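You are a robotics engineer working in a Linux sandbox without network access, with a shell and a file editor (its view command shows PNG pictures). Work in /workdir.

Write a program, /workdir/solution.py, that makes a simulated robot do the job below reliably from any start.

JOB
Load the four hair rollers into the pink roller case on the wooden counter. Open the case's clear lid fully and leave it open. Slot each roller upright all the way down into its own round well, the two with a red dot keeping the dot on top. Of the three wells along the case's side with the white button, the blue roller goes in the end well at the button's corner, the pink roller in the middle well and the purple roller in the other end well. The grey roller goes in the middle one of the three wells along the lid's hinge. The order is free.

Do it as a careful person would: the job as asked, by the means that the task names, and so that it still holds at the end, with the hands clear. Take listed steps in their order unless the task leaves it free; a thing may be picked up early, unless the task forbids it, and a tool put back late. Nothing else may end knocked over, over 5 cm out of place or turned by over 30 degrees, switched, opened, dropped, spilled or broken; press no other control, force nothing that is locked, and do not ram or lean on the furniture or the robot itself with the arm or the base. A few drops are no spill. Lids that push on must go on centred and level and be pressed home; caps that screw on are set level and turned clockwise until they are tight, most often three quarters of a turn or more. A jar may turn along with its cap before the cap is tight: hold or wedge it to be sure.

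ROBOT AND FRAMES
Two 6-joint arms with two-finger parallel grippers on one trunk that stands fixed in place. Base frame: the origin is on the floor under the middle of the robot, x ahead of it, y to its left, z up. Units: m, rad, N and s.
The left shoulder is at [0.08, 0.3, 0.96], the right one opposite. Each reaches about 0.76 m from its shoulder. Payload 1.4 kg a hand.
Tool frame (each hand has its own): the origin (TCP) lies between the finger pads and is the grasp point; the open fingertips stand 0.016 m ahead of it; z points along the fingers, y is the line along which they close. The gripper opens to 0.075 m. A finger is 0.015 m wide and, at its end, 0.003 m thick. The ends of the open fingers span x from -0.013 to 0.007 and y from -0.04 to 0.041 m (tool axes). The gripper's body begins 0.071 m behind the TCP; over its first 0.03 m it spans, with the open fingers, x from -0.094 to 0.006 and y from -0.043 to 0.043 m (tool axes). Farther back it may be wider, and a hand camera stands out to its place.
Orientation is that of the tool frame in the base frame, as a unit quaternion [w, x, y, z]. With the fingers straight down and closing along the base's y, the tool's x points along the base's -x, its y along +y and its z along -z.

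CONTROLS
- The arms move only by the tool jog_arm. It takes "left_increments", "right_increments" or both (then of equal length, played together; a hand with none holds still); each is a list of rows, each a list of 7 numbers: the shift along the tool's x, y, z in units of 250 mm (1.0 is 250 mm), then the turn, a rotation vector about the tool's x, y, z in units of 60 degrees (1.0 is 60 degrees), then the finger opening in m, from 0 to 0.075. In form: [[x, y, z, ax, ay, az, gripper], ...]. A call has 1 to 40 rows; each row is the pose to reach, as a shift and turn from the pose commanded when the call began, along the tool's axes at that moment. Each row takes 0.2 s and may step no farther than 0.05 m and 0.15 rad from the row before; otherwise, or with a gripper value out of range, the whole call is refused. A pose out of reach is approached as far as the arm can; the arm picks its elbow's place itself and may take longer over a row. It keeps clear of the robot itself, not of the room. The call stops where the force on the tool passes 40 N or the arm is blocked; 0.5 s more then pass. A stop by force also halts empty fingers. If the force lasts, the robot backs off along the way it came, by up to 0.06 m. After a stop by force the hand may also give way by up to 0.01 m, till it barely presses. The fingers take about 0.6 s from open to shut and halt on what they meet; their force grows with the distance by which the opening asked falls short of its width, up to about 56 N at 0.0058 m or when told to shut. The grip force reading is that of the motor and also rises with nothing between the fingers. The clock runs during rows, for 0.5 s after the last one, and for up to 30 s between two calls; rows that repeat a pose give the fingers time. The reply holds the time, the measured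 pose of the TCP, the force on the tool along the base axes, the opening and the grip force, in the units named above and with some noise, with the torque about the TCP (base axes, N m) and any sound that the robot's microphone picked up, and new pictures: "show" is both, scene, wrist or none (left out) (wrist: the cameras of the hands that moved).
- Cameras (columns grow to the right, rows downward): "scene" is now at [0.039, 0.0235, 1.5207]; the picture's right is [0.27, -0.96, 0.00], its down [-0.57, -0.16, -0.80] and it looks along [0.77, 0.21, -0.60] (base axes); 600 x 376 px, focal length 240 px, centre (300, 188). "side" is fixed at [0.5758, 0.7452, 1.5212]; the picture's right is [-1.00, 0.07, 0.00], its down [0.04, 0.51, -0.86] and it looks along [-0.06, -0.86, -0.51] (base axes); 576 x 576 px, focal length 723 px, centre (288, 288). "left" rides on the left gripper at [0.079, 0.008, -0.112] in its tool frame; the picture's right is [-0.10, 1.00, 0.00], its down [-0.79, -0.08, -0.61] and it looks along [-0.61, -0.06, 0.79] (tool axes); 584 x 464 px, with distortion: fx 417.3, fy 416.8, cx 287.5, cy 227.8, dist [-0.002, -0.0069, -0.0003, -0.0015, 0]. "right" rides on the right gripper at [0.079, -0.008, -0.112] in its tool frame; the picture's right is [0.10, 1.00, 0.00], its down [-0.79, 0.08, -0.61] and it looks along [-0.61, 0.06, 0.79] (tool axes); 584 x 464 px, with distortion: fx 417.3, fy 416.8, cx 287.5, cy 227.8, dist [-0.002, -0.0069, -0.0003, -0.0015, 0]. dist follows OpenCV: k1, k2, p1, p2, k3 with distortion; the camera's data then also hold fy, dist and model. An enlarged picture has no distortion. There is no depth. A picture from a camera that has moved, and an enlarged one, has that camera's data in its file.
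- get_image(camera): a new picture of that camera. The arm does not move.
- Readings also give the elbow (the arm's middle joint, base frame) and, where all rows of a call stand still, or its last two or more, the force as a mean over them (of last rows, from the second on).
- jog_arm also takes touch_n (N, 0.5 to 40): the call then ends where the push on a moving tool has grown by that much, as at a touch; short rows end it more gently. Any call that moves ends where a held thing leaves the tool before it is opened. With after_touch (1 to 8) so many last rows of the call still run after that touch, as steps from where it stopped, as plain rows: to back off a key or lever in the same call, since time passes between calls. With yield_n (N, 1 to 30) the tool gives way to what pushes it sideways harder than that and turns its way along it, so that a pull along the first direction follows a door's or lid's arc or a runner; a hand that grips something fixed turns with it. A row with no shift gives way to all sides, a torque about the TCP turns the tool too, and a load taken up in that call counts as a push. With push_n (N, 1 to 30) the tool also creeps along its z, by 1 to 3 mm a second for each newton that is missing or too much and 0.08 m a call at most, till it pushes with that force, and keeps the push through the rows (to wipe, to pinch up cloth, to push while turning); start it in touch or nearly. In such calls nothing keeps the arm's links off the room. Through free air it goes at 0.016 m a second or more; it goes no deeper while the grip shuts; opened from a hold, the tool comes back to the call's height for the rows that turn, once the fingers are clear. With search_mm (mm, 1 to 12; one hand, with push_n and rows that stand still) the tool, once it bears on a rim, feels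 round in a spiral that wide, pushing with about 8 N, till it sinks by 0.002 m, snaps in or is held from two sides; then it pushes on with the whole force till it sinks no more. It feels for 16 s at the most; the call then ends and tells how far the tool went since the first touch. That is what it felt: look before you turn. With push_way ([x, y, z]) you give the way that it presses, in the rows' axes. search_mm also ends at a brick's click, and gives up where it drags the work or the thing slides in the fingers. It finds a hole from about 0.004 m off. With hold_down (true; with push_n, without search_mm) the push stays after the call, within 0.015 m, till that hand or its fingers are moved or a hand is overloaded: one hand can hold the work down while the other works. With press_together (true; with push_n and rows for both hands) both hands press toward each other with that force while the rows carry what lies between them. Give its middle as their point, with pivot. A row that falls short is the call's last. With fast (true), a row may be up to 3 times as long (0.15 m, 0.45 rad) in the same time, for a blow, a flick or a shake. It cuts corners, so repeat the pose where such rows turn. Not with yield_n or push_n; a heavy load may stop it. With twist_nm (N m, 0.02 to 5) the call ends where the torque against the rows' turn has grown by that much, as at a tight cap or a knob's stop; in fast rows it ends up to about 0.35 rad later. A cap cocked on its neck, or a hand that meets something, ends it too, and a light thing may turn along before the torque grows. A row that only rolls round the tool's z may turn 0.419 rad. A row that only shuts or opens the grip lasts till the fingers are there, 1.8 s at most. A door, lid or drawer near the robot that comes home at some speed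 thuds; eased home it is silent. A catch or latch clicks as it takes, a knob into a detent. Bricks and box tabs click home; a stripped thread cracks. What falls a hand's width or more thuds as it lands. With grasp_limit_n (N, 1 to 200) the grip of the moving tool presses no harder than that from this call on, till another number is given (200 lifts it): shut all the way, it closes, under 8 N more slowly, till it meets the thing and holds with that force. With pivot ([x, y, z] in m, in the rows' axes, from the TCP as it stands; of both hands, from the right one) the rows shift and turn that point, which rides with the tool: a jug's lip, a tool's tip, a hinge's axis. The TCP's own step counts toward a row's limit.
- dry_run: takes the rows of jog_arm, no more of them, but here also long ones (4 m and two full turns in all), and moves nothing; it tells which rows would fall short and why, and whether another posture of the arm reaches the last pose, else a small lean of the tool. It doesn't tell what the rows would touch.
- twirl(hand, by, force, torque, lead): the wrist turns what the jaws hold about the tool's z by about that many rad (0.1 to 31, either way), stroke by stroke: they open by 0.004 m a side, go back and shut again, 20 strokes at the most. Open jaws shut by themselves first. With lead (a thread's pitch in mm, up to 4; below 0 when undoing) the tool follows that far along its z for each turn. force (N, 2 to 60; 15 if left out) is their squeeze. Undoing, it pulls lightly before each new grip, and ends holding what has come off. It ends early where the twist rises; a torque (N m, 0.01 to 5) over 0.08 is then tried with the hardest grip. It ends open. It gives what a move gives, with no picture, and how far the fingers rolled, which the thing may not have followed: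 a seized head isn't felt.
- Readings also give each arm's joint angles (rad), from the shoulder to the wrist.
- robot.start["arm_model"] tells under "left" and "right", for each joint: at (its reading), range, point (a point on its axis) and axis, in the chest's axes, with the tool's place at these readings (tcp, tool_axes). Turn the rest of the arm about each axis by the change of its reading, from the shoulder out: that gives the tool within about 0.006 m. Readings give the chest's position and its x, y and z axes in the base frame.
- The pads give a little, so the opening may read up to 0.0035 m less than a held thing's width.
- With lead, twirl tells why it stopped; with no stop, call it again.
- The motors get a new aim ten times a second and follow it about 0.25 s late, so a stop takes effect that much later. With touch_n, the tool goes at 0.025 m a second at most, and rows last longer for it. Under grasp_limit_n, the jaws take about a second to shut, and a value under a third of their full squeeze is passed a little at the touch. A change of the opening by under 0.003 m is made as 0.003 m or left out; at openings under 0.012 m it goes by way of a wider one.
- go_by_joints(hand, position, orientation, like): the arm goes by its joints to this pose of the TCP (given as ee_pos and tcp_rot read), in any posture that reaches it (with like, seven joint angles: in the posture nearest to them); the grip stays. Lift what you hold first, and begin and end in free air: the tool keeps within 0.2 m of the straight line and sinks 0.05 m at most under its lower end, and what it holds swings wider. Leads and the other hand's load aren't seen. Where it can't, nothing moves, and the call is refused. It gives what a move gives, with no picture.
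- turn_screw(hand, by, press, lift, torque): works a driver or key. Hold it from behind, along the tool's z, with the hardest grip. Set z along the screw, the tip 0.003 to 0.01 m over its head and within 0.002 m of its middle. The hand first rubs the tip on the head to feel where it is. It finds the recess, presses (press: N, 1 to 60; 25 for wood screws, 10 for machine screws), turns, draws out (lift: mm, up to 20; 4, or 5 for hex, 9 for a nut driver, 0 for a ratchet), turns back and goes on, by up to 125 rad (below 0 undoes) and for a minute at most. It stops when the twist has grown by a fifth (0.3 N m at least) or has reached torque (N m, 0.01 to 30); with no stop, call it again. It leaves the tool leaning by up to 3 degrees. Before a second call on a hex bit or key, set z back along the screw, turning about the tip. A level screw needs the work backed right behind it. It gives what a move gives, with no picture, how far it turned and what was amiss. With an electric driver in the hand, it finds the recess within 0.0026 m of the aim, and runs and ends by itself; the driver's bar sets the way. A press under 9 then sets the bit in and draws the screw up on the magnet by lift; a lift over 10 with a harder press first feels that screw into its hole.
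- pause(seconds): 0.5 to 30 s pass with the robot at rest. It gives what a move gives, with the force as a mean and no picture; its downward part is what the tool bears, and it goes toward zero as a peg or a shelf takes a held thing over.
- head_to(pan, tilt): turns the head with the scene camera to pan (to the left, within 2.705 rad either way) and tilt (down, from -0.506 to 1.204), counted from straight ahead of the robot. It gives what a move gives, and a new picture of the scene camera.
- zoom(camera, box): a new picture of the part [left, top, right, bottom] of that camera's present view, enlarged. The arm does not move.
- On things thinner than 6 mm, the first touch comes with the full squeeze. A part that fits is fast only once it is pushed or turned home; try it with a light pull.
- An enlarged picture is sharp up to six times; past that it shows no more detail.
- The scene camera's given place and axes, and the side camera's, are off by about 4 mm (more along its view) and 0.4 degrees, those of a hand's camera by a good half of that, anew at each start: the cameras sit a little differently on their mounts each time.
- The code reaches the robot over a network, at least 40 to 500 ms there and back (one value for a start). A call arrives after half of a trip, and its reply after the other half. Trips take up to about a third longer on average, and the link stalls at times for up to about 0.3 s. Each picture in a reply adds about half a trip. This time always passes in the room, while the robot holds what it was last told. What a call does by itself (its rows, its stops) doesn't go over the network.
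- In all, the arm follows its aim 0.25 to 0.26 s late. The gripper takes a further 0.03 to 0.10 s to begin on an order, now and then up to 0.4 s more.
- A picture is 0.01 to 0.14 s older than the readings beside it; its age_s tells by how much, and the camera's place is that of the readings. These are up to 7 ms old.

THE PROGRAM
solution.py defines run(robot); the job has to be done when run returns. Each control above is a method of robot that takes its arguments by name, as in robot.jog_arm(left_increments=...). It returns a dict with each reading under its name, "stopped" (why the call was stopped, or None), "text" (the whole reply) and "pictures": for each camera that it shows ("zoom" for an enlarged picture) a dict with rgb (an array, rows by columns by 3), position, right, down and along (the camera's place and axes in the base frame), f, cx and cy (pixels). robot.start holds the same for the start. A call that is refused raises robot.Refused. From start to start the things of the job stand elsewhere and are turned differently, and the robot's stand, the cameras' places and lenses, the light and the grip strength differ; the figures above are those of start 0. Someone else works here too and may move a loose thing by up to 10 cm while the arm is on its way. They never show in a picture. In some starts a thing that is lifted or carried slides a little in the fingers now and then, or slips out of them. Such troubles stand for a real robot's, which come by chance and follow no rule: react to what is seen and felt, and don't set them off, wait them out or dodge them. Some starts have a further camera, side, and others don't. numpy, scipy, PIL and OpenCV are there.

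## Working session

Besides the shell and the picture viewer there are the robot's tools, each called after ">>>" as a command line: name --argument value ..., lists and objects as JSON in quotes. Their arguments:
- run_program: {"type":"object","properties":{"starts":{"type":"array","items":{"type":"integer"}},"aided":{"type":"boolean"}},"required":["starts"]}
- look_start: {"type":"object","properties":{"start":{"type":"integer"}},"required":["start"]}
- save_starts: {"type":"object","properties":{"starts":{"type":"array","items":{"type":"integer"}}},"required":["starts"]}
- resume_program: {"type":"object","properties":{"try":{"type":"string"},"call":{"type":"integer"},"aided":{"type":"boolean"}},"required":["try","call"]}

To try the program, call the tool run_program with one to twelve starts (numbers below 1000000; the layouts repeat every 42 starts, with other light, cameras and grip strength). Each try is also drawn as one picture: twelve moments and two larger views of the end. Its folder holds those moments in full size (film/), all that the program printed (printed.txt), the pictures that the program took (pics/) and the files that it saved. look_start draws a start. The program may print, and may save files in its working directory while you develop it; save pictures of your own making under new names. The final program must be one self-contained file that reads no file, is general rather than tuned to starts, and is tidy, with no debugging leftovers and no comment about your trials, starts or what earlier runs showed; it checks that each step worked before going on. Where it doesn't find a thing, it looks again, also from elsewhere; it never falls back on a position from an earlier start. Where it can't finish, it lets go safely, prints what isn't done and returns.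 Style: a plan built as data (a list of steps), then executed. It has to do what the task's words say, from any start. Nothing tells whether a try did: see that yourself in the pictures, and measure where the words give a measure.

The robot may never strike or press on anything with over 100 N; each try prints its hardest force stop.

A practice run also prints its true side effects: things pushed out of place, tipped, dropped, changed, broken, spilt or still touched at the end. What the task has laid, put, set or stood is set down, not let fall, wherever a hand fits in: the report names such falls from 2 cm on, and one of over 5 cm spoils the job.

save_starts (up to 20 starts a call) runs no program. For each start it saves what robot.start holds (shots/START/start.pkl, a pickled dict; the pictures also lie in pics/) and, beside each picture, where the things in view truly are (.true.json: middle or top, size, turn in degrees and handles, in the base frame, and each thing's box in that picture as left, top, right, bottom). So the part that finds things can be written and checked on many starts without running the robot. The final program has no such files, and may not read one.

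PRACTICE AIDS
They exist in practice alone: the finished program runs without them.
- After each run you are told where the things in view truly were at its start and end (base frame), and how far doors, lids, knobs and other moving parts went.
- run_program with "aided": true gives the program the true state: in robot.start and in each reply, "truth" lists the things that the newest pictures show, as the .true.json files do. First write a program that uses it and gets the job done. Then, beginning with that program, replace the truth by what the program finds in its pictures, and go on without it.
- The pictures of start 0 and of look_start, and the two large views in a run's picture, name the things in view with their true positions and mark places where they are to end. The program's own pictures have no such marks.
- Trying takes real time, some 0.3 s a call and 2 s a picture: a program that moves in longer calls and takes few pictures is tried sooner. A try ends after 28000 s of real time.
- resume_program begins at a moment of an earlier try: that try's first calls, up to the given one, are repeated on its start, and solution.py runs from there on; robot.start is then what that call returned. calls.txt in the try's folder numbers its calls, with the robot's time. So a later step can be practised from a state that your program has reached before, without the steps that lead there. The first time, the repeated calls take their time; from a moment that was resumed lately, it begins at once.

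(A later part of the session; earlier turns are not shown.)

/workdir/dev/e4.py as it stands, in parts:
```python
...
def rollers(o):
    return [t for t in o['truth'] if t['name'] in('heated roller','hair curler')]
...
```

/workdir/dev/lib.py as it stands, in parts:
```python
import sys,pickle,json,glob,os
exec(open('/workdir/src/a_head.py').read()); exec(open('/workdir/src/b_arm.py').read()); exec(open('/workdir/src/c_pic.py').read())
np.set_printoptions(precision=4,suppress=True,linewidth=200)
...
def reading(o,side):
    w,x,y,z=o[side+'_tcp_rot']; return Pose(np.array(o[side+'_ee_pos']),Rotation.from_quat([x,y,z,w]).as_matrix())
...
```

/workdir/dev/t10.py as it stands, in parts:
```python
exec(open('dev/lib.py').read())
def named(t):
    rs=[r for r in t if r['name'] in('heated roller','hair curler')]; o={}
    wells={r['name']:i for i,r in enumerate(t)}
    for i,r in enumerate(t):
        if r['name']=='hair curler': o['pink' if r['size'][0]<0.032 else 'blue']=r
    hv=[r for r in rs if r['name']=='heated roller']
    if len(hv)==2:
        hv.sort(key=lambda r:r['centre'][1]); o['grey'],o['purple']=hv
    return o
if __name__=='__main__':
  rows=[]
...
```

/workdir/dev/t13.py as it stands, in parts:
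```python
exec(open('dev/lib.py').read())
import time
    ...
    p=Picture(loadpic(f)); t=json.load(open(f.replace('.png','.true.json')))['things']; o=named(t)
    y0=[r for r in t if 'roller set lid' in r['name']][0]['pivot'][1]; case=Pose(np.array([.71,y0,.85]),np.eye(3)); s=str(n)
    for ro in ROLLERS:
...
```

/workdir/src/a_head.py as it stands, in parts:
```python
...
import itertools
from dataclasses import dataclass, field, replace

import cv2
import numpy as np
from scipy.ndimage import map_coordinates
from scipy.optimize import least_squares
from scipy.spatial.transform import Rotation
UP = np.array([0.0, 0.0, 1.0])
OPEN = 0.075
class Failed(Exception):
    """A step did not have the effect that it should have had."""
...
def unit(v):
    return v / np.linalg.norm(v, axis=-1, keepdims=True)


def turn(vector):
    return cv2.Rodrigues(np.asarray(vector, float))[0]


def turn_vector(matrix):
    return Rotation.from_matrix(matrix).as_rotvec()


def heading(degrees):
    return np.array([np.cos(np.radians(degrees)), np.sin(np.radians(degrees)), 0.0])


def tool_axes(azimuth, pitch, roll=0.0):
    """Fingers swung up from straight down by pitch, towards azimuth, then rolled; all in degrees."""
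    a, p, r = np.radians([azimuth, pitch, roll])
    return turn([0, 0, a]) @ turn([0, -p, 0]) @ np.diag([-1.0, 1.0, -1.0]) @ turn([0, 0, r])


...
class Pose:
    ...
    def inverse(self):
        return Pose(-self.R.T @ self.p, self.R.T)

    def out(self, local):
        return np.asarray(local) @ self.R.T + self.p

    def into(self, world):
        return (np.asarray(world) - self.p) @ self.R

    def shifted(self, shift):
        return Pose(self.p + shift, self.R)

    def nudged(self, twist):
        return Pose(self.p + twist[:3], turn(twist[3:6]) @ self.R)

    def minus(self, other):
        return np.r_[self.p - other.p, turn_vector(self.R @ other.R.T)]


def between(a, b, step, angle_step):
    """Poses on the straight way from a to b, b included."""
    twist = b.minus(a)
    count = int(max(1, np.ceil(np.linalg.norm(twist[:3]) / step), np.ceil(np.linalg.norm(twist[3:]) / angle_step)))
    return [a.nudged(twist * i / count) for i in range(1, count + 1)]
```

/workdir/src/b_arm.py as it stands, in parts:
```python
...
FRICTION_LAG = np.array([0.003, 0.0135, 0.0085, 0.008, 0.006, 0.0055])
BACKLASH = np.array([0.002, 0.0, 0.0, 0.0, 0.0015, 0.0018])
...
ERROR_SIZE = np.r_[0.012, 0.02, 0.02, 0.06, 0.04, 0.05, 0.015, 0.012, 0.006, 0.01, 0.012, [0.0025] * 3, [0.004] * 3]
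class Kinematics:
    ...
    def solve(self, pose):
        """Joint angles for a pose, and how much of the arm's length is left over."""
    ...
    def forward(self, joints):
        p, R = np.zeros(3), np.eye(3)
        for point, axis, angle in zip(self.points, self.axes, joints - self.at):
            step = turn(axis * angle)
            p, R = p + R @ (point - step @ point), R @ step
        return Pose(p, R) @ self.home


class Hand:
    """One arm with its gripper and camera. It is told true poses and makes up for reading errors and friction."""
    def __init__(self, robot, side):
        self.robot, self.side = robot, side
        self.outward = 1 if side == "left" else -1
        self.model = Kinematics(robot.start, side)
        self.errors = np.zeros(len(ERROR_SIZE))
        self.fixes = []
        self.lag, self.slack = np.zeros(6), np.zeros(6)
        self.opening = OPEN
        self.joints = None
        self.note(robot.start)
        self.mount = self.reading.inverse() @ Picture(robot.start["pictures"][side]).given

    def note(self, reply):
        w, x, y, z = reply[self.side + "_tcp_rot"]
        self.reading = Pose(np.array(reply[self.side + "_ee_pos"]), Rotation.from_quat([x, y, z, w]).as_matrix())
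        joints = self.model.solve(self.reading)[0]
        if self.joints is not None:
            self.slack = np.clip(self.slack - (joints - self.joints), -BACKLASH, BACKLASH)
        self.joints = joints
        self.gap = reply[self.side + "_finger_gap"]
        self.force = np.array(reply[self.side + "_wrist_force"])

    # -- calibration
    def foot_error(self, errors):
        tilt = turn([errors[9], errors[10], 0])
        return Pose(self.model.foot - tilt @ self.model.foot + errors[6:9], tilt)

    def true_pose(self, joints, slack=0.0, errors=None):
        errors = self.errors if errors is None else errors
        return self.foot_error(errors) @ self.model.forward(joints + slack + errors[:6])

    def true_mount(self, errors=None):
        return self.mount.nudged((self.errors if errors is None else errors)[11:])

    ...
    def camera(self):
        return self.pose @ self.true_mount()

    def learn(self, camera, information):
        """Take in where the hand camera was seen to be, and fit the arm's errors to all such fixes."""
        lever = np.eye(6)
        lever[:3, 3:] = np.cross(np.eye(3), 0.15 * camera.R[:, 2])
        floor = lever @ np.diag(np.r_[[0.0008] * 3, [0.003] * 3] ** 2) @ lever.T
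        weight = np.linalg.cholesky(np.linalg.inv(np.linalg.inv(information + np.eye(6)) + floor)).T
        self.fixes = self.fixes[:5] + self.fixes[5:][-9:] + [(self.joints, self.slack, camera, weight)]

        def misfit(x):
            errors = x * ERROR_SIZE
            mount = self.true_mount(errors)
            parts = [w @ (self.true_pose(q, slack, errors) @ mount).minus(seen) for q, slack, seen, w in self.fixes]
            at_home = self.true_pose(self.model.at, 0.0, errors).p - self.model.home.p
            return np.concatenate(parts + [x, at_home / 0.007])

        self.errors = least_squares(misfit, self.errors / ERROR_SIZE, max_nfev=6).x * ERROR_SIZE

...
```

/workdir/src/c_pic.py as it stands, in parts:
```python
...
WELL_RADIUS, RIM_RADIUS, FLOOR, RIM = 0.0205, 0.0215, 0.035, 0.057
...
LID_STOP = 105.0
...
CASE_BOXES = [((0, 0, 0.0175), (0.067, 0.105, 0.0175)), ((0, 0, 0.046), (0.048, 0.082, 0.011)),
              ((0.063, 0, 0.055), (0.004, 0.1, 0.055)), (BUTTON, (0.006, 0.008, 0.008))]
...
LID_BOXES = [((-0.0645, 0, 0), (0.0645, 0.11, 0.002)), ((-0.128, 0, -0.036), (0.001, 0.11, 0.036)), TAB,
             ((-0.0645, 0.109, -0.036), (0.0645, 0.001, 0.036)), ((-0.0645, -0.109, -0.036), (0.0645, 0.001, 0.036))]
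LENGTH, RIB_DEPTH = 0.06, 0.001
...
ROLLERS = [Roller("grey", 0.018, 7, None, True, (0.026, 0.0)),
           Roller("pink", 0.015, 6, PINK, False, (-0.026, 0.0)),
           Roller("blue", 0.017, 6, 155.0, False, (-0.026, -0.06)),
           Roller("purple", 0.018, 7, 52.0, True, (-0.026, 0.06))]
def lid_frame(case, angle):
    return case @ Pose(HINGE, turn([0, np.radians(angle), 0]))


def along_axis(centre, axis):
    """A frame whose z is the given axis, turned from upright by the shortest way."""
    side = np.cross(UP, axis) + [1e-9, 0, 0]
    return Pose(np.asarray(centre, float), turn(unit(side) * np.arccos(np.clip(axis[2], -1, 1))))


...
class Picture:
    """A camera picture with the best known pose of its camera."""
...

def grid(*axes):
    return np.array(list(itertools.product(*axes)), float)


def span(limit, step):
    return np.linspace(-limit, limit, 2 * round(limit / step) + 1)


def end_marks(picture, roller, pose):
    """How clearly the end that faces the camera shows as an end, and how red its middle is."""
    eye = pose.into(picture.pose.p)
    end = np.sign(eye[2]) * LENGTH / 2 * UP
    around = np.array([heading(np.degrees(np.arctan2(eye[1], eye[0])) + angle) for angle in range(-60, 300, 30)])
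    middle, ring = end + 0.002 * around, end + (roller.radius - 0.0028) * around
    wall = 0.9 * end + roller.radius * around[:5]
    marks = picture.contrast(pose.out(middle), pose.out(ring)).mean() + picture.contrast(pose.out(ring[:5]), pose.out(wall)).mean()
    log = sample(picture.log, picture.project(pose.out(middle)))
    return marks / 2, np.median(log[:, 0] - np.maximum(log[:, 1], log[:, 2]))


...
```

```bash
cd /workdir; python - <<'E'
s=open('src/b_arm.py').read()
s=s.replace('''        self.lag, self.slack = np.zeros(6), np.zeros(6)
        self.opening = OPEN
        self.joints = None
        self.note(robot.start)
        self.mount = self.reading.inverse() @ Picture(robot.start["pictures"][side]).given
''','''        self.slack = np.zeros(6)
        self.opening = OPEN
        self.joints = None
        self.note(robot.start)
        self.restart()
        self.mount = self.reading.inverse() @ Picture(robot.start["pictures"][side]).pose
''')
s=s.replace('''        self.force = np.array(reply[self.side + "_wrist_force"])
''','''
    def restart(self):
        """Take the command to be where the arm is. Drift is what the friction model leaves unexplained."""
        self.command, self.trailing, self.drift = self.reading, self.joints, np.zeros(6)
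''')
a=s.index("    def learn(")
s=s[:a]+'''    def learn(self, camera):
        """Take in where the hand camera was seen to be, and fit the arm's errors to all such fixes."""
        lever = np.eye(6)
        lever[:3, 3:] = np.cross(np.eye(3), 0.15 * camera.R[:, 2])
        noise = lever @ np.diag(np.r_[[0.0009] * 3, [0.0032] * 3] ** 2) @ lever.T
        self.fixes.append((self.joints, self.slack, camera, np.linalg.cholesky(np.linalg.inv(noise)).T))

        def misfit(x):
            errors = x * ERROR_SIZE
            mount = self.true_mount(errors)
            parts = [w @ (self.true_pose(q, slack, errors) @ mount).minus(seen) for q, slack, seen, w in self.fixes]
            at_home = self.true_pose(self.model.at, 0.0, errors).p - self.model.home.p
            return np.concatenate(parts + [x, at_home / 0.007])

        self.errors = least_squares(misfit, self.errors / ERROR_SIZE, max_nfev=6).x * ERROR_SIZE

    def joints_for(self, pose):
        joints, spare = self.model.solve(self.foot_error(self.errors).inverse() @ pose)
        return joints - self.errors[:6], spare

    def spare_reach(self, pose):
        """How much of the arm's length is left over at a pose; below zero where a joint can't get there."""
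        joints, spare = self.joints_for(pose)
        room = np.minimum(joints - self.model.limits[:, 0], self.model.limits[:, 1] - joints)
        return spare if room.min() > 0.08 else -1.0

    def azimuth_to(self, point):
        return np.degrees(np.arctan2(*(point - self.model.foot)[1::-1]))

    # -- motion

    @property
    def aim(self):
        """Where the hand would be if nothing held it back."""
        return self.true_pose(self.trailing, self.slack).nudged(self.drift)

    def move(self, *waypoints, opening=None, step=0.03, touching=False):
        """Go through true poses in straight lines, by one step in a row."""
        if opening is not None:
            self.opening = opening
        poses = [pose for a, b in zip((self.aim,) + waypoints, waypoints) for pose in between(a, b, step, min(0.09, 6 * step))]
        commands = [self.command]
        lag, slack = self.model.solve(self.command)[0] - self.trailing, self.slack
        for pose in poses:
            wanted = self.joints_for(pose.nudged(-self.drift))[0]
            slack = np.clip(slack - 8 * (wanted - slack - self.trailing), -BACKLASH, BACKLASH)
            lag = np.clip(lag + 8 * (wanted - slack - self.trailing), -FRICTION_LAG, FRICTION_LAG)
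            joints = np.clip(wanted - slack + lag, *(self.model.limits + [0.04, -0.04]).T)
            self.trailing = np.clip(self.trailing, joints - FRICTION_LAG, joints + FRICTION_LAG)
            commands += between(commands[-1], self.model.forward(joints), 0.048, 0.145)
        commands = commands[1:] + commands[-1:]
        for first in range(0, len(commands), 40):
            self.jog(commands[first:first + 40])
        missed = self.reading.minus(self.model.forward(self.trailing)) - self.drift
        if not touching:
            self.drift = self.drift + 0.4 * missed

    def jog(self, commands, **options):
        rows = [[*map(float, np.r_[d.p / 0.25, turn_vector(d.R) / np.radians(60), self.opening])]
                for d in (self.command.inverse() @ command for command in commands)]
        reply = self.robot.jog_arm(**{self.side + "_increments": rows}, **options)
        self.note(reply)
        self.command = commands[-1]
        if reply["stopped"] or "out of reach" in reply["text"]:
            self.restart()
            raise Failed(f"the {self.side} arm stopped short ({reply['stopped'] or 'out of reach'})")

    def settle(self, pose, tolerance=0.0025):
        for _ in range(3):
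            if np.linalg.norm(self.pose.p - pose.p) > tolerance:
                self.move(pose, step=0.006)

    def grip(self, opening, **options):
        self.opening = opening
        self.jog([self.command] * 3, **options)

    def look(self):
        picture = Picture(self.robot.get_image(camera=self.side)["pictures"][self.side])
        picture.pose = self.camera
        return picture
'''
open('src/b_arm.py','w').write(s)
E
cat > src/d_plan.py <<'E'


# ---------------------------------------------------------------- room to move

GRIP_DEPTH, GRIP_SHORT = 0.013, 0.005
HOVER = 0.014
HOOKED, LID_OPEN = 58.0, 102.0


@dataclass
class World:
    """What is known of the counter; a roller that was not found has no pose."""
    case: Pose
    edge: float
    lid: float
    rollers: dict
    seated: frozenset

    def well(self, roller):
        return self.case.out([*roller.well, FLOOR + LENGTH / 2])

    def loose(self):
        return [roller for roller in self.rollers if roller not in self.seated]

    def with_roller(self, roller, centre, seated):
        return replace(self, rollers={**self.rollers, roller: along_axis(centre, UP)},
                       seated=self.seated | {roller} if seated else self.seated)

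    def like(self, other):
        return (self.seated == other.seated and self.rollers.keys() == other.rollers.keys()
                and np.linalg.norm(self.case.p - other.case.p) < 0.006
                and np.digitize(self.lid, [HOOKED, LID_OPEN]) == np.digitize(other.lid, [HOOKED, LID_OPEN])
                and all(np.linalg.norm(self.rollers[roller].p - other.rollers[roller].p) < 0.01 for roller in self.loose()))

    def counter(self):
        return Solid(Pose(np.array([self.edge + 1, 0, self.case.p[2] - 1]), np.eye(3)), np.ones(3))

    def fixtures(self):
        frames = [self.case] * len(CASE_BOXES) + [lid_frame(self.case, self.lid)] * len(LID_BOXES)
        return [self.counter()] + [Solid(Pose(frame.out(middle), frame.R), np.array(half))
                                   for frame, (middle, half) in zip(frames, CASE_BOXES + LID_BOXES)]

    def others(self, roller=None):
        return [Solid(pose, np.array([other.radius, LENGTH / 2])) for other, pose in self.rollers.items() if other != roller]

    def aloft(self, pose, held=None):
        """The nearest pose in the free space that lies above all rollers and in front of the case."""
        points, radii = hand_shape(OPEN, held)
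        local = self.case.into(pose.out(points))
        way = unit(self.case.R.T @ pose.R[:, 2] * [1, 1, 0] + [0.3, 0, 0])
        back = way / max(way[0], 0.3) * max((local[:, 0] + radii).max() + 0.085, 0)
        return pose.shifted(max(0.08 - (local[:, 2] - radii).min(), 0) * UP - self.case.R @ back)


@dataclass
class Solid:
    """A box with three half sizes, or a cylinder with a radius and a half length."""
    pose: Pose
    half: np.ndarray

    def distance(self, points):
        local = np.abs(self.pose.into(points))
        if len(self.half) == 2:
            local = np.stack([np.hypot(local[..., 0], local[..., 1]), local[..., 2]], -1)
        beyond = local - self.half
        return np.linalg.norm(np.maximum(beyond, 0), axis=-1) + np.minimum(beyond.max(-1), 0)


@cache
def gripper_shape(opening):
    """Balls that cover the fingers, the gripper's body, and the camera on its stalk: x, y, z, radius."""
    balls = []
    for behind, side, across, outward in itertools.product((0, 0.008, 0.018, 0.03, 0.045, 0.06, 0.075), (-1, 1), (0, 0.5, 1), (0, 1)):
        balls.append([0.005 - across * (0.0105 + 0.84 * behind), side * (opening / 2 + outward * (0.003 + 0.4 * behind)),
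                      0.016 - behind, 0])
    balls += [[x, y, z, 0.01] for x, y, z in itertools.product((-0.004, -0.044, -0.084), span(0.05, 0.025), (-0.07, -0.1))]
    balls += [[-0.04, 0, z, 0.045] for z in (-0.13, -0.18)]
    balls += [[x, 0, -0.09 - 0.3 * x, 0.009] for x in (0.02, 0.035, 0.05, 0.065)]
    return np.array(balls + [[0.086, y, -0.121, 0.015] for y in (-0.008, 0.008)])


def hand_shape(opening, held=None):
    """Points and radii in the tool's frame; held is a roller and its pose in that frame."""
    balls = gripper_shape(round(opening, 3))
    if held:
        roller, pose = held
        skin = [pose.out(roller.radius * heading(angle) + height * UP)
                for angle in range(0, 360, 45) for height in span(LENGTH / 2, LENGTH / 4)]
        balls = np.r_[balls, np.c_[skin, np.zeros(len(skin))]]
    return balls[:, :3], balls[:, 3]


def tightness(room):
    return np.inf if room < 0.003 else 4 * np.exp((0.003 - room) / 0.004)


class Route:
    """Ways of one hand, each given as (poses, opening, what it holds), and what they cost among obstacles."""

    def __init__(self, hand, *ways):
        self.hand, self.ways, self.known = hand, ways, {}
        poses = [pose for way in ways for pose in way[0]]
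        self.strain = tightness(0.8 * min(hand.spare_reach(pose) for pose in poses))
        self.strain += 0.5 * (hand.joints_for(poses[-1])[0][4] - hand.model.at[4]) ** 2

    @cached_property
    def swept(self):
        parts = []
        for poses, opening, held in self.ways:
            points, radii = hand_shape(opening, held)
            steps = poses[:1] + [pose for a, b in zip(poses, poses[1:]) for pose in between(a, b, 0.012, 0.1)]
            parts += [np.c_[pose.out(points), radii] for pose in steps]
        return np.concatenate(parts)

    def cost(self, solids):
        total = self.strain
        for solid in solids:
            if np.isfinite(total):
                key = solid.pose.p.tobytes() + solid.pose.R.tobytes()
                if key not in self.known:
                    self.known[key] = tightness((solid.distance(self.swept[:, :3]) - self.swept[:, 3]).min())
                total += self.known[key]
        return total


# ---------------------------------------------------------------- the hand's ways

def grasp(pitch, azimuth):
    """The tool's pose in a roller's frame."""
    R = tool_axes(azimuth, pitch)
    return Pose((LENGTH / 2 - GRIP_DEPTH) * UP - GRIP_SHORT * R[:, 2], R)


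def standing_off(pose, distance=0.045):
    return pose.shifted(-distance * pose.R[:, 2])


def way_in(world, pose, held=None, back=0.0):
    """From the free space to a pose: level at first, then steeply down."""
    high = world.aloft(pose, held)
    over = pose.shifted((high.p[2] - pose.p[2]) * UP - back * unit(pose.R[:, 2] * [1, 1, 0] + 1e-9))
    return [world.aloft(over, held), over, pose]


def picking(world, hand, roller, tool, held):
    """The way to a roller, and the way up with it."""
    lifted = tool.shifted(0.012 * UP)
    return Route(hand, (way_in(world, standing_off(tool)) + [tool], 2 * roller.radius + 0.028, None),
                 (way_in(world, lifted, (roller, held), 0.02)[::-1], 2 * roller.radius, (roller, held)))


def upright(held, centre, azimuth):
    """The tool's pose that stands what it holds upright at a place."""
    tool = held.inverse()
    R = turn((np.radians(azimuth) - np.arctan2(tool.R[1, 2], tool.R[0, 2])) * UP)
    return Pose(centre, R) @ tool


def placing(world, hand, roller, held, centre, azimuth):
    """The way to just above a place, down on to it, and away with open fingers."""
    tool = upright(held, centre, azimuth)
    in_case = centre[2] - world.case.p[2] > LENGTH / 2 + FLOOR / 2
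    hover = tool.shifted((HOVER + (RIM - FLOOR) * in_case) * UP)
    return Route(hand, (way_in(world, hover, (roller, held), 0.03), 2 * roller.radius, (roller, held)),
                 ([hover, tool], 2 * roller.radius, None),
                 ([tool] + way_in(world, standing_off(tool, 0.035))[::-1], 2 * roller.radius + 0.014, None))


def hook_pose(case, angle, style, back=0.0):
    """The open hand on its side, with the lower fingertip under the lid's tab."""
    azimuth, pitch, roll = style
    R = case.R @ tool_axes(azimuth, pitch + 0.2 * angle, roll)
    tip = lid_frame(case, angle).out([-0.13 - back, 0, -0.048])
    return Pose(tip - R @ [0, -np.sign(R[2, 1]) * OPEN / 2, 0.016], R)


def push_pose(case, angle, style):
    """The shut hand, with the fingers' sloping backs against the lid's free edge."""
    azimuth, across = style
    R = case.R @ tool_axes(azimuth, 85 + 0.25 * (angle - 65))
    return Pose(lid_frame(case, angle).out([-0.128, across, -0.072]) - R @ [-0.0223, 0, -0.004], R)


def hooking(world, hand, style):
    arc = [hook_pose(world.case, angle, style) for angle in np.linspace(world.lid, 76, 6)]
    return Route(hand, (way_in(world, hook_pose(world.case, world.lid, style, 0.028)) + arc, OPEN, None))


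def pushing(world, hand, style):
    arc = [push_pose(world.case, angle, style) for angle in np.linspace(world.lid - 10, LID_STOP + 1, 4)]
    return Route(hand, ([arc[0].shifted(-0.09 * world.case.R[:, 0])] + arc, 0.0, None))


# ---------------------------------------------------------------- planning

@dataclass
class Step:
    """One step of a plan, and the world as it should be afterwards."""
    action: str
    hand: Hand
    outcome: World
    roller: Roller = None
    details: tuple = ()


class Planner:
    """Chooses hands, grasps and the order, and sets rollers aside that are in the way or can't be seated as they lie."""
    PITCHES = (46, 52, 56, 59, 62, 65, 68, 71, 74, 77, 80, 83)
    SHIFT_COST = 3.0

    def __init__(self, hands):
        self.hands, self.routes = hands, {}

    def picks(self, world, hand, roller, pitch):
        pose = world.rollers[roller]
        key = ("pick", hand.side, roller, pitch, pose.p.tobytes())
        if key not in self.routes:
            self.routes[key] = []
            outward = heading(hand.azimuth_to(pose.p))
            for azimuth in range(0, 360, 12):
                tool, held = pose @ grasp(pitch, azimuth), grasp(pitch, azimuth).inverse()
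                if tool.R[:, 2] @ outward > 0.6 * np.hypot(*tool.R[:2, 2]) and hand.spare_reach(tool) > 0:
                    self.routes[key].append((picking(world, hand, roller, tool, held), held))
        return self.routes[key]

    def places(self, world, hand, roller, held, centre):
        key = ("place", hand.side, roller, held.R[:, 2].round(3).tobytes(), centre.tobytes())
        if key not in self.routes:
            azimuths = [azimuth for azimuth in hand.azimuth_to(centre) + span(40, 8)
                        if hand.spare_reach(upright(held, centre, azimuth)) > 0]
            self.routes[key] = [(placing(world, hand, roller, held, centre, azimuth), azimuth) for azimuth in azimuths]
        return self.routes[key]

    @staticmethod
    def cheapest(options, solids):
        return min(((route.cost(solids), detail) for route, detail in options), key=itemgetter(0), default=(np.inf, None))

    def carry(self, world, roller, centre, seat):
        """The cheapest step that takes a roller to a place, with its cost."""
        solids = world.fixtures() + world.others(roller)
        best = (np.inf, None)
        for hand, pitch in itertools.product(self.hands, self.PITCHES if seat else (30, 38, 46, 54)):
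            there = self.cheapest(self.places(world, hand, roller, grasp(pitch, 0).inverse(), centre), solids)[0]
            if there < best[0]:
                here, held = self.cheapest(self.picks(world, hand, roller, pitch), solids)
                if here + there + pitch / 100 < best[0]:
                    step = Step("seat" if seat else "set_aside", hand, world.with_roller(roller, centre, seat), roller, (held, centre))
                    best = (here + there + pitch / 100, step)
        return best

    def lid_step(self, world):
        solids = [world.counter()] + world.others()
        if world.lid < HOOKED:
            styles = [(hand, (-hand.outward * azimuth, pitch, -hand.outward * roll)) for hand in self.hands
                      for azimuth, pitch, roll in itertools.product((12,), (58, 52), (90, -90))]
            action, way, angle = "hook_lid", hooking, 73.0
        else:
            styles = [(hand, (-12 * hand.outward, 0.05 * hand.outward)) for hand in self.hands]
            action, way, angle = "push_lid", pushing, LID_STOP
        cost, (hand, style) = self.cheapest([(way(world, *choice), choice) for choice in styles], solids)
        return cost, Step(action, hand, replace(world, lid=angle), details=(style,))

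    def loading(self, world, known=None):
        """The cheapest steps that open the lid and seat as many rollers as can be, with their cost."""
        known = {} if known is None else known
        key = (world.lid, world.seated)
        if key not in known:
            if world.lid < LID_OPEN:
                firsts = [self.lid_step(world)]
            else:
                firsts = [self.carry(world, roller, world.well(roller), True) for roller in world.loose()]
            options = [(100.0 * (len(world.loose()) + (world.lid < LID_OPEN)), [])]
            for cost, step in firsts:
                if np.isfinite(cost):
                    more, steps = self.loading(step.outcome, known)
                    options.append((cost + more, [step] + steps))
            known[key] = min(options, key=itemgetter(0))
        return known[key]

    @staticmethod
    def free_spots(world, roller, near):
        """Places along the counter's edge with room around them, the best first."""
        spots = grid([world.edge + 0.05], world.case.p[1] + span(0.24, 0.04), [world.case.p[2] + LENGTH / 2])
        room = np.min([solid.distance(spots) for solid in world.others(roller)] + [np.full(len(spots), 0.1)], 0)
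        worth = room + 0.3 * np.minimum(np.abs(spots[:, 1] - world.case.p[1]), 0.16) - 0.2 * np.abs(spots[:, 1] - near[1])
        return [spots[i] for i in np.argsort(-worth) if room[i] > 0.05]

    def plan(self, world, shifts=2):
        best = self.loading(world)
        if best[0] > 2 * self.SHIFT_COST and shifts:
            firsts = [self.carry(world, roller, spot, False) for roller in world.loose()
                      for spot in self.free_spots(world, roller, world.rollers[roller].p)[:3]]
            firsts = sorted((first for first in firsts if np.isfinite(first[0])), key=itemgetter(0))
            for depth in range(shifts):
                for cost, step in firsts:
                    if cost + self.SHIFT_COST < best[0] and (depth == 0 or best[0] > 100):
                        more, steps = self.plan(step.outcome, depth)
                        best = min(best, (cost + self.SHIFT_COST + more, [step] + steps), key=itemgetter(0))
        return best
E
python - <<'E'
s=open('/workdir/src/a_head.py').read()
s=s.replace("from dataclasses import dataclass, field, replace\n","from dataclasses import dataclass, replace\nfrom functools import cache, cached_property\nfrom operator import itemgetter\n").replace("from scipy.ndimage import map_coordinates\n","")
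s+='''

def grid(*axes):
    return np.array(list(itertools.product(*axes)), float)


def span(limit, step):
    return np.linspace(-limit, limit, 2 * round(limit / step) + 1)
'''
open('/workdir/src/a_head.py','w').write(s)
s=open('/workdir/src/c_pic.py').read()
a=s.index("def grid("); b=s.index("def end_marks")
open('/workdir/src/c_pic.py','w').write(s[:a]+s[b:])
s=open('/workdir/dev/lib.py').read().replace("exec(open('/workdir/src/c_pic.py').read())","exec(open('/workdir/src/c_pic.py').read()); exec(open('/workdir/src/d_plan.py').read())\nfrom scipy.ndimage import map_coordinates")
s+='''
def named(t):
    o={}
    for r in t:
        if r['name']=='hair curler': o['pink' if r['size'][0]<0.032 else 'blue']=r
    hv=sorted([r for r in t if r['name']=='heated roller'],key=lambda r:r['centre'][1])
    if len(hv)==2: o['grey'],o['purple']=hv
    return o
RL={r.name:r for r in ROLLERS}
'''
open('/workdir/dev/lib.py','w').write(s)
E
cat > dev/t15.py <<'E'
exec(open('dev/lib.py').read())
import time,types
rng=np.random.default_rng(int(sys.argv[3]) if len(sys.argv)>3 else 0)
for n in range(int(sys.argv[1]),int(sys.argv[2])):
    st=pickle.load(open(f'shots/{n}/start.pkl','rb')); t=[]
    for f in glob.glob(f'shots/{n}/pics/*.true.json'):
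        for r in json.load(open(f))['things']:
            if not any(r['name']==u['name'] and r.get('centre')==u.get('centre') for u in t): t.append(r)
    o=named(t)
    if len(o)<4: print(n,'incomplete'); continue
    y0=[r for r in t if 'roller set lid' in r['name']][0]['pivot'][1]
    hands=[Hand(types.SimpleNamespace(start=st),s) for s in('left','right')]
    for h in hands: h.errors=rng.normal(size=17)*ERROR_SIZE*0.6
    w=World(Pose(np.array([.71,y0,.85]),np.eye(3)),.47,0.,{RL[k]:along_axis(r['centre'],UP) for k,r in o.items()},frozenset())
    t0=time.time(); c,steps=Planner(hands).plan(w)
    d=lambda s: s.action[:5]+':'+s.hand.side[0]+(':'+s.roller.name[:2]+'%d'%np.degrees(np.arctan2(-s.details[0].R[0,2],-s.details[0].R[2,2])).round() if s.roller else str(s.details[0][1:]).replace(' ','') if s.action[0]=='h' else '')
    print(n,y0,'%.1f'%c,' '.join(map(d,steps)),'%.0fs'%(time.time()-t0),flush=True)
E
(python dev/t15.py 0 16 > /tmp/a.txt &  python dev/t15.py 16 32 > /tmp/b.txt; wait); cat /tmp/a.txt /tmp/b.txt
```

```text
0 -0.01 7.9 hook_:l(58,-90) push_:r seat:l:gr77 seat:r:pi65 seat:r:bl62 seat:l:pu71 21s
1 -0.01 12.8 set_a:r:pi54 hook_:r(58,90) push_:r seat:r:gr77 seat:l:pu65 seat:r:pi68 seat:r:bl62 11s
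2 -0.01 7.1 hook_:r(58,90) push_:r seat:r:gr74 seat:l:pu59 seat:r:pi65 seat:r:bl62 21s
3 -0.01 14.9 set_a:l:pi54 hook_:r(58,90) push_:r seat:r:gr77 seat:r:pi71 seat:r:bl65 seat:l:pu71 15s
4 -0.01 13.5 set_a:l:pi46 hook_:l(58,-90) push_:l seat:l:gr77 seat:l:pu65 seat:r:pi71 seat:r:bl62 10s
5 -0.01 11.7 hook_:r(58,90) push_:r seat:r:gr77 seat:l:pu68 seat:r:pi62 seat:r:bl62 15s
6 -0.01 8.7 hook_:r(58,90) push_:r seat:r:gr77 seat:l:pu65 seat:r:pi68 seat:r:bl65 17s
7 -0.01 7.7 hook_:l(58,-90) push_:r seat:l:gr77 seat:r:bl65 seat:l:pi65 seat:l:pu71 19s
8 -0.01 9.2 hook_:r(58,90) push_:r seat:r:gr74 seat:r:pi65 seat:r:bl62 seat:l:pu71 17s
9 -0.06 11.1 set_a:r:pi38 hook_:r(58,90) push_:r seat:r:gr74 seat:r:pu68 seat:r:pi65 seat:r:bl62 18s
10 -0.01 9.7 hook_:l(58,-90) push_:r seat:l:gr77 seat:l:pu65 seat:r:pi68 seat:r:bl62 16s
11 -0.01 12.8 hook_:l(58,-90) push_:r seat:l:gr77 seat:l:pi71 seat:r:bl62 seat:l:pu65 17s
12 -0.01 8.3 hook_:r(58,90) push_:r seat:r:gr77 seat:l:pu65 seat:r:pi68 seat:r:bl65 17s
13 -0.06 6.9 hook_:r(58,90) push_:r seat:r:gr74 seat:r:pi62 seat:r:bl65 seat:l:pu65 19s
14 -0.06 6.7 hook_:r(52,90) push_:r seat:r:gr71 seat:r:pu65 seat:r:pi62 seat:r:bl65 19s
15 -0.01 7.9 hook_:l(58,-90) push_:r seat:l:gr77 seat:r:pi62 seat:r:bl62 seat:l:pu71 21s
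16 -0.01 7.4 hook_:r(58,90) push_:r seat:r:gr74 seat:l:pu62 seat:r:pi65 seat:r:bl62 20s
17 -0.01 8.1 hook_:r(58,90) push_:r seat:r:gr77 seat:l:pu68 seat:r:pi65 seat:r:bl62 17s
18 -0.06 9.3 hook_:r(52,90) push_:r seat:r:gr71 seat:r:pi59 seat:r:bl62 seat:l:pu65 20s
19 -0.06 9.1 hook_:r(58,90) push_:r seat:r:gr77 seat:r:pu68 seat:r:pi65 seat:r:bl65 16s
20 0.04 10.0 hook_:l(58,90) push_:l seat:l:gr77 seat:l:pi62 seat:l:pu71 seat:r:bl71 16s
21 -0.01 8.5 hook_:r(58,90) push_:r seat:r:gr77 seat:l:pu68 seat:r:pi68 seat:r:bl62 18s
22 -0.01 8.7 hook_:r(58,90) push_:r seat:r:gr77 seat:l:pu65 seat:r:pi68 seat:r:bl65 17s
23 -0.06 7.0 hook_:r(58,90) push_:r seat:r:gr74 seat:r:pi65 seat:r:bl65 seat:l:pu68 19s
24 -0.01 8.9 hook_:r(58,90) push_:r seat:r:gr77 seat:l:pu65 seat:r:pi68 seat:r:bl62 16s
25 -0.06 7.4 hook_:r(58,90) push_:r seat:r:gr74 seat:r:pi62 seat:r:bl62 seat:l:pu62 19s
26 0.04 7.6 hook_:l(58,-90) push_:l seat:l:gr74 seat:l:pi62 seat:l:pu71 seat:r:bl71 18s
27 -0.06 9.7 hook_:r(58,-90) push_:r seat:r:gr77 seat:r:pi65 seat:r:bl62 seat:l:pu68 17s
28 0.04 9.6 hook_:l(58,-90) push_:l seat:l:gr77 seat:r:bl65 seat:l:pi62 seat:l:pu65 16s
29 -0.06 7.1 hook_:r(58,90) push_:r seat:r:gr74 seat:r:pi62 seat:r:bl65 seat:l:pu65 19s
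30 -0.01 10.0 hook_:r(58,90) push_:r seat:r:gr77 seat:r:pi65 seat:r:bl62 seat:l:pu71 18s
31 -0.01 10.5 hook_:r(52,90) push_:r seat:l:gr77 seat:r:pi62 seat:r:bl62 seat:l:pu71 21s
```

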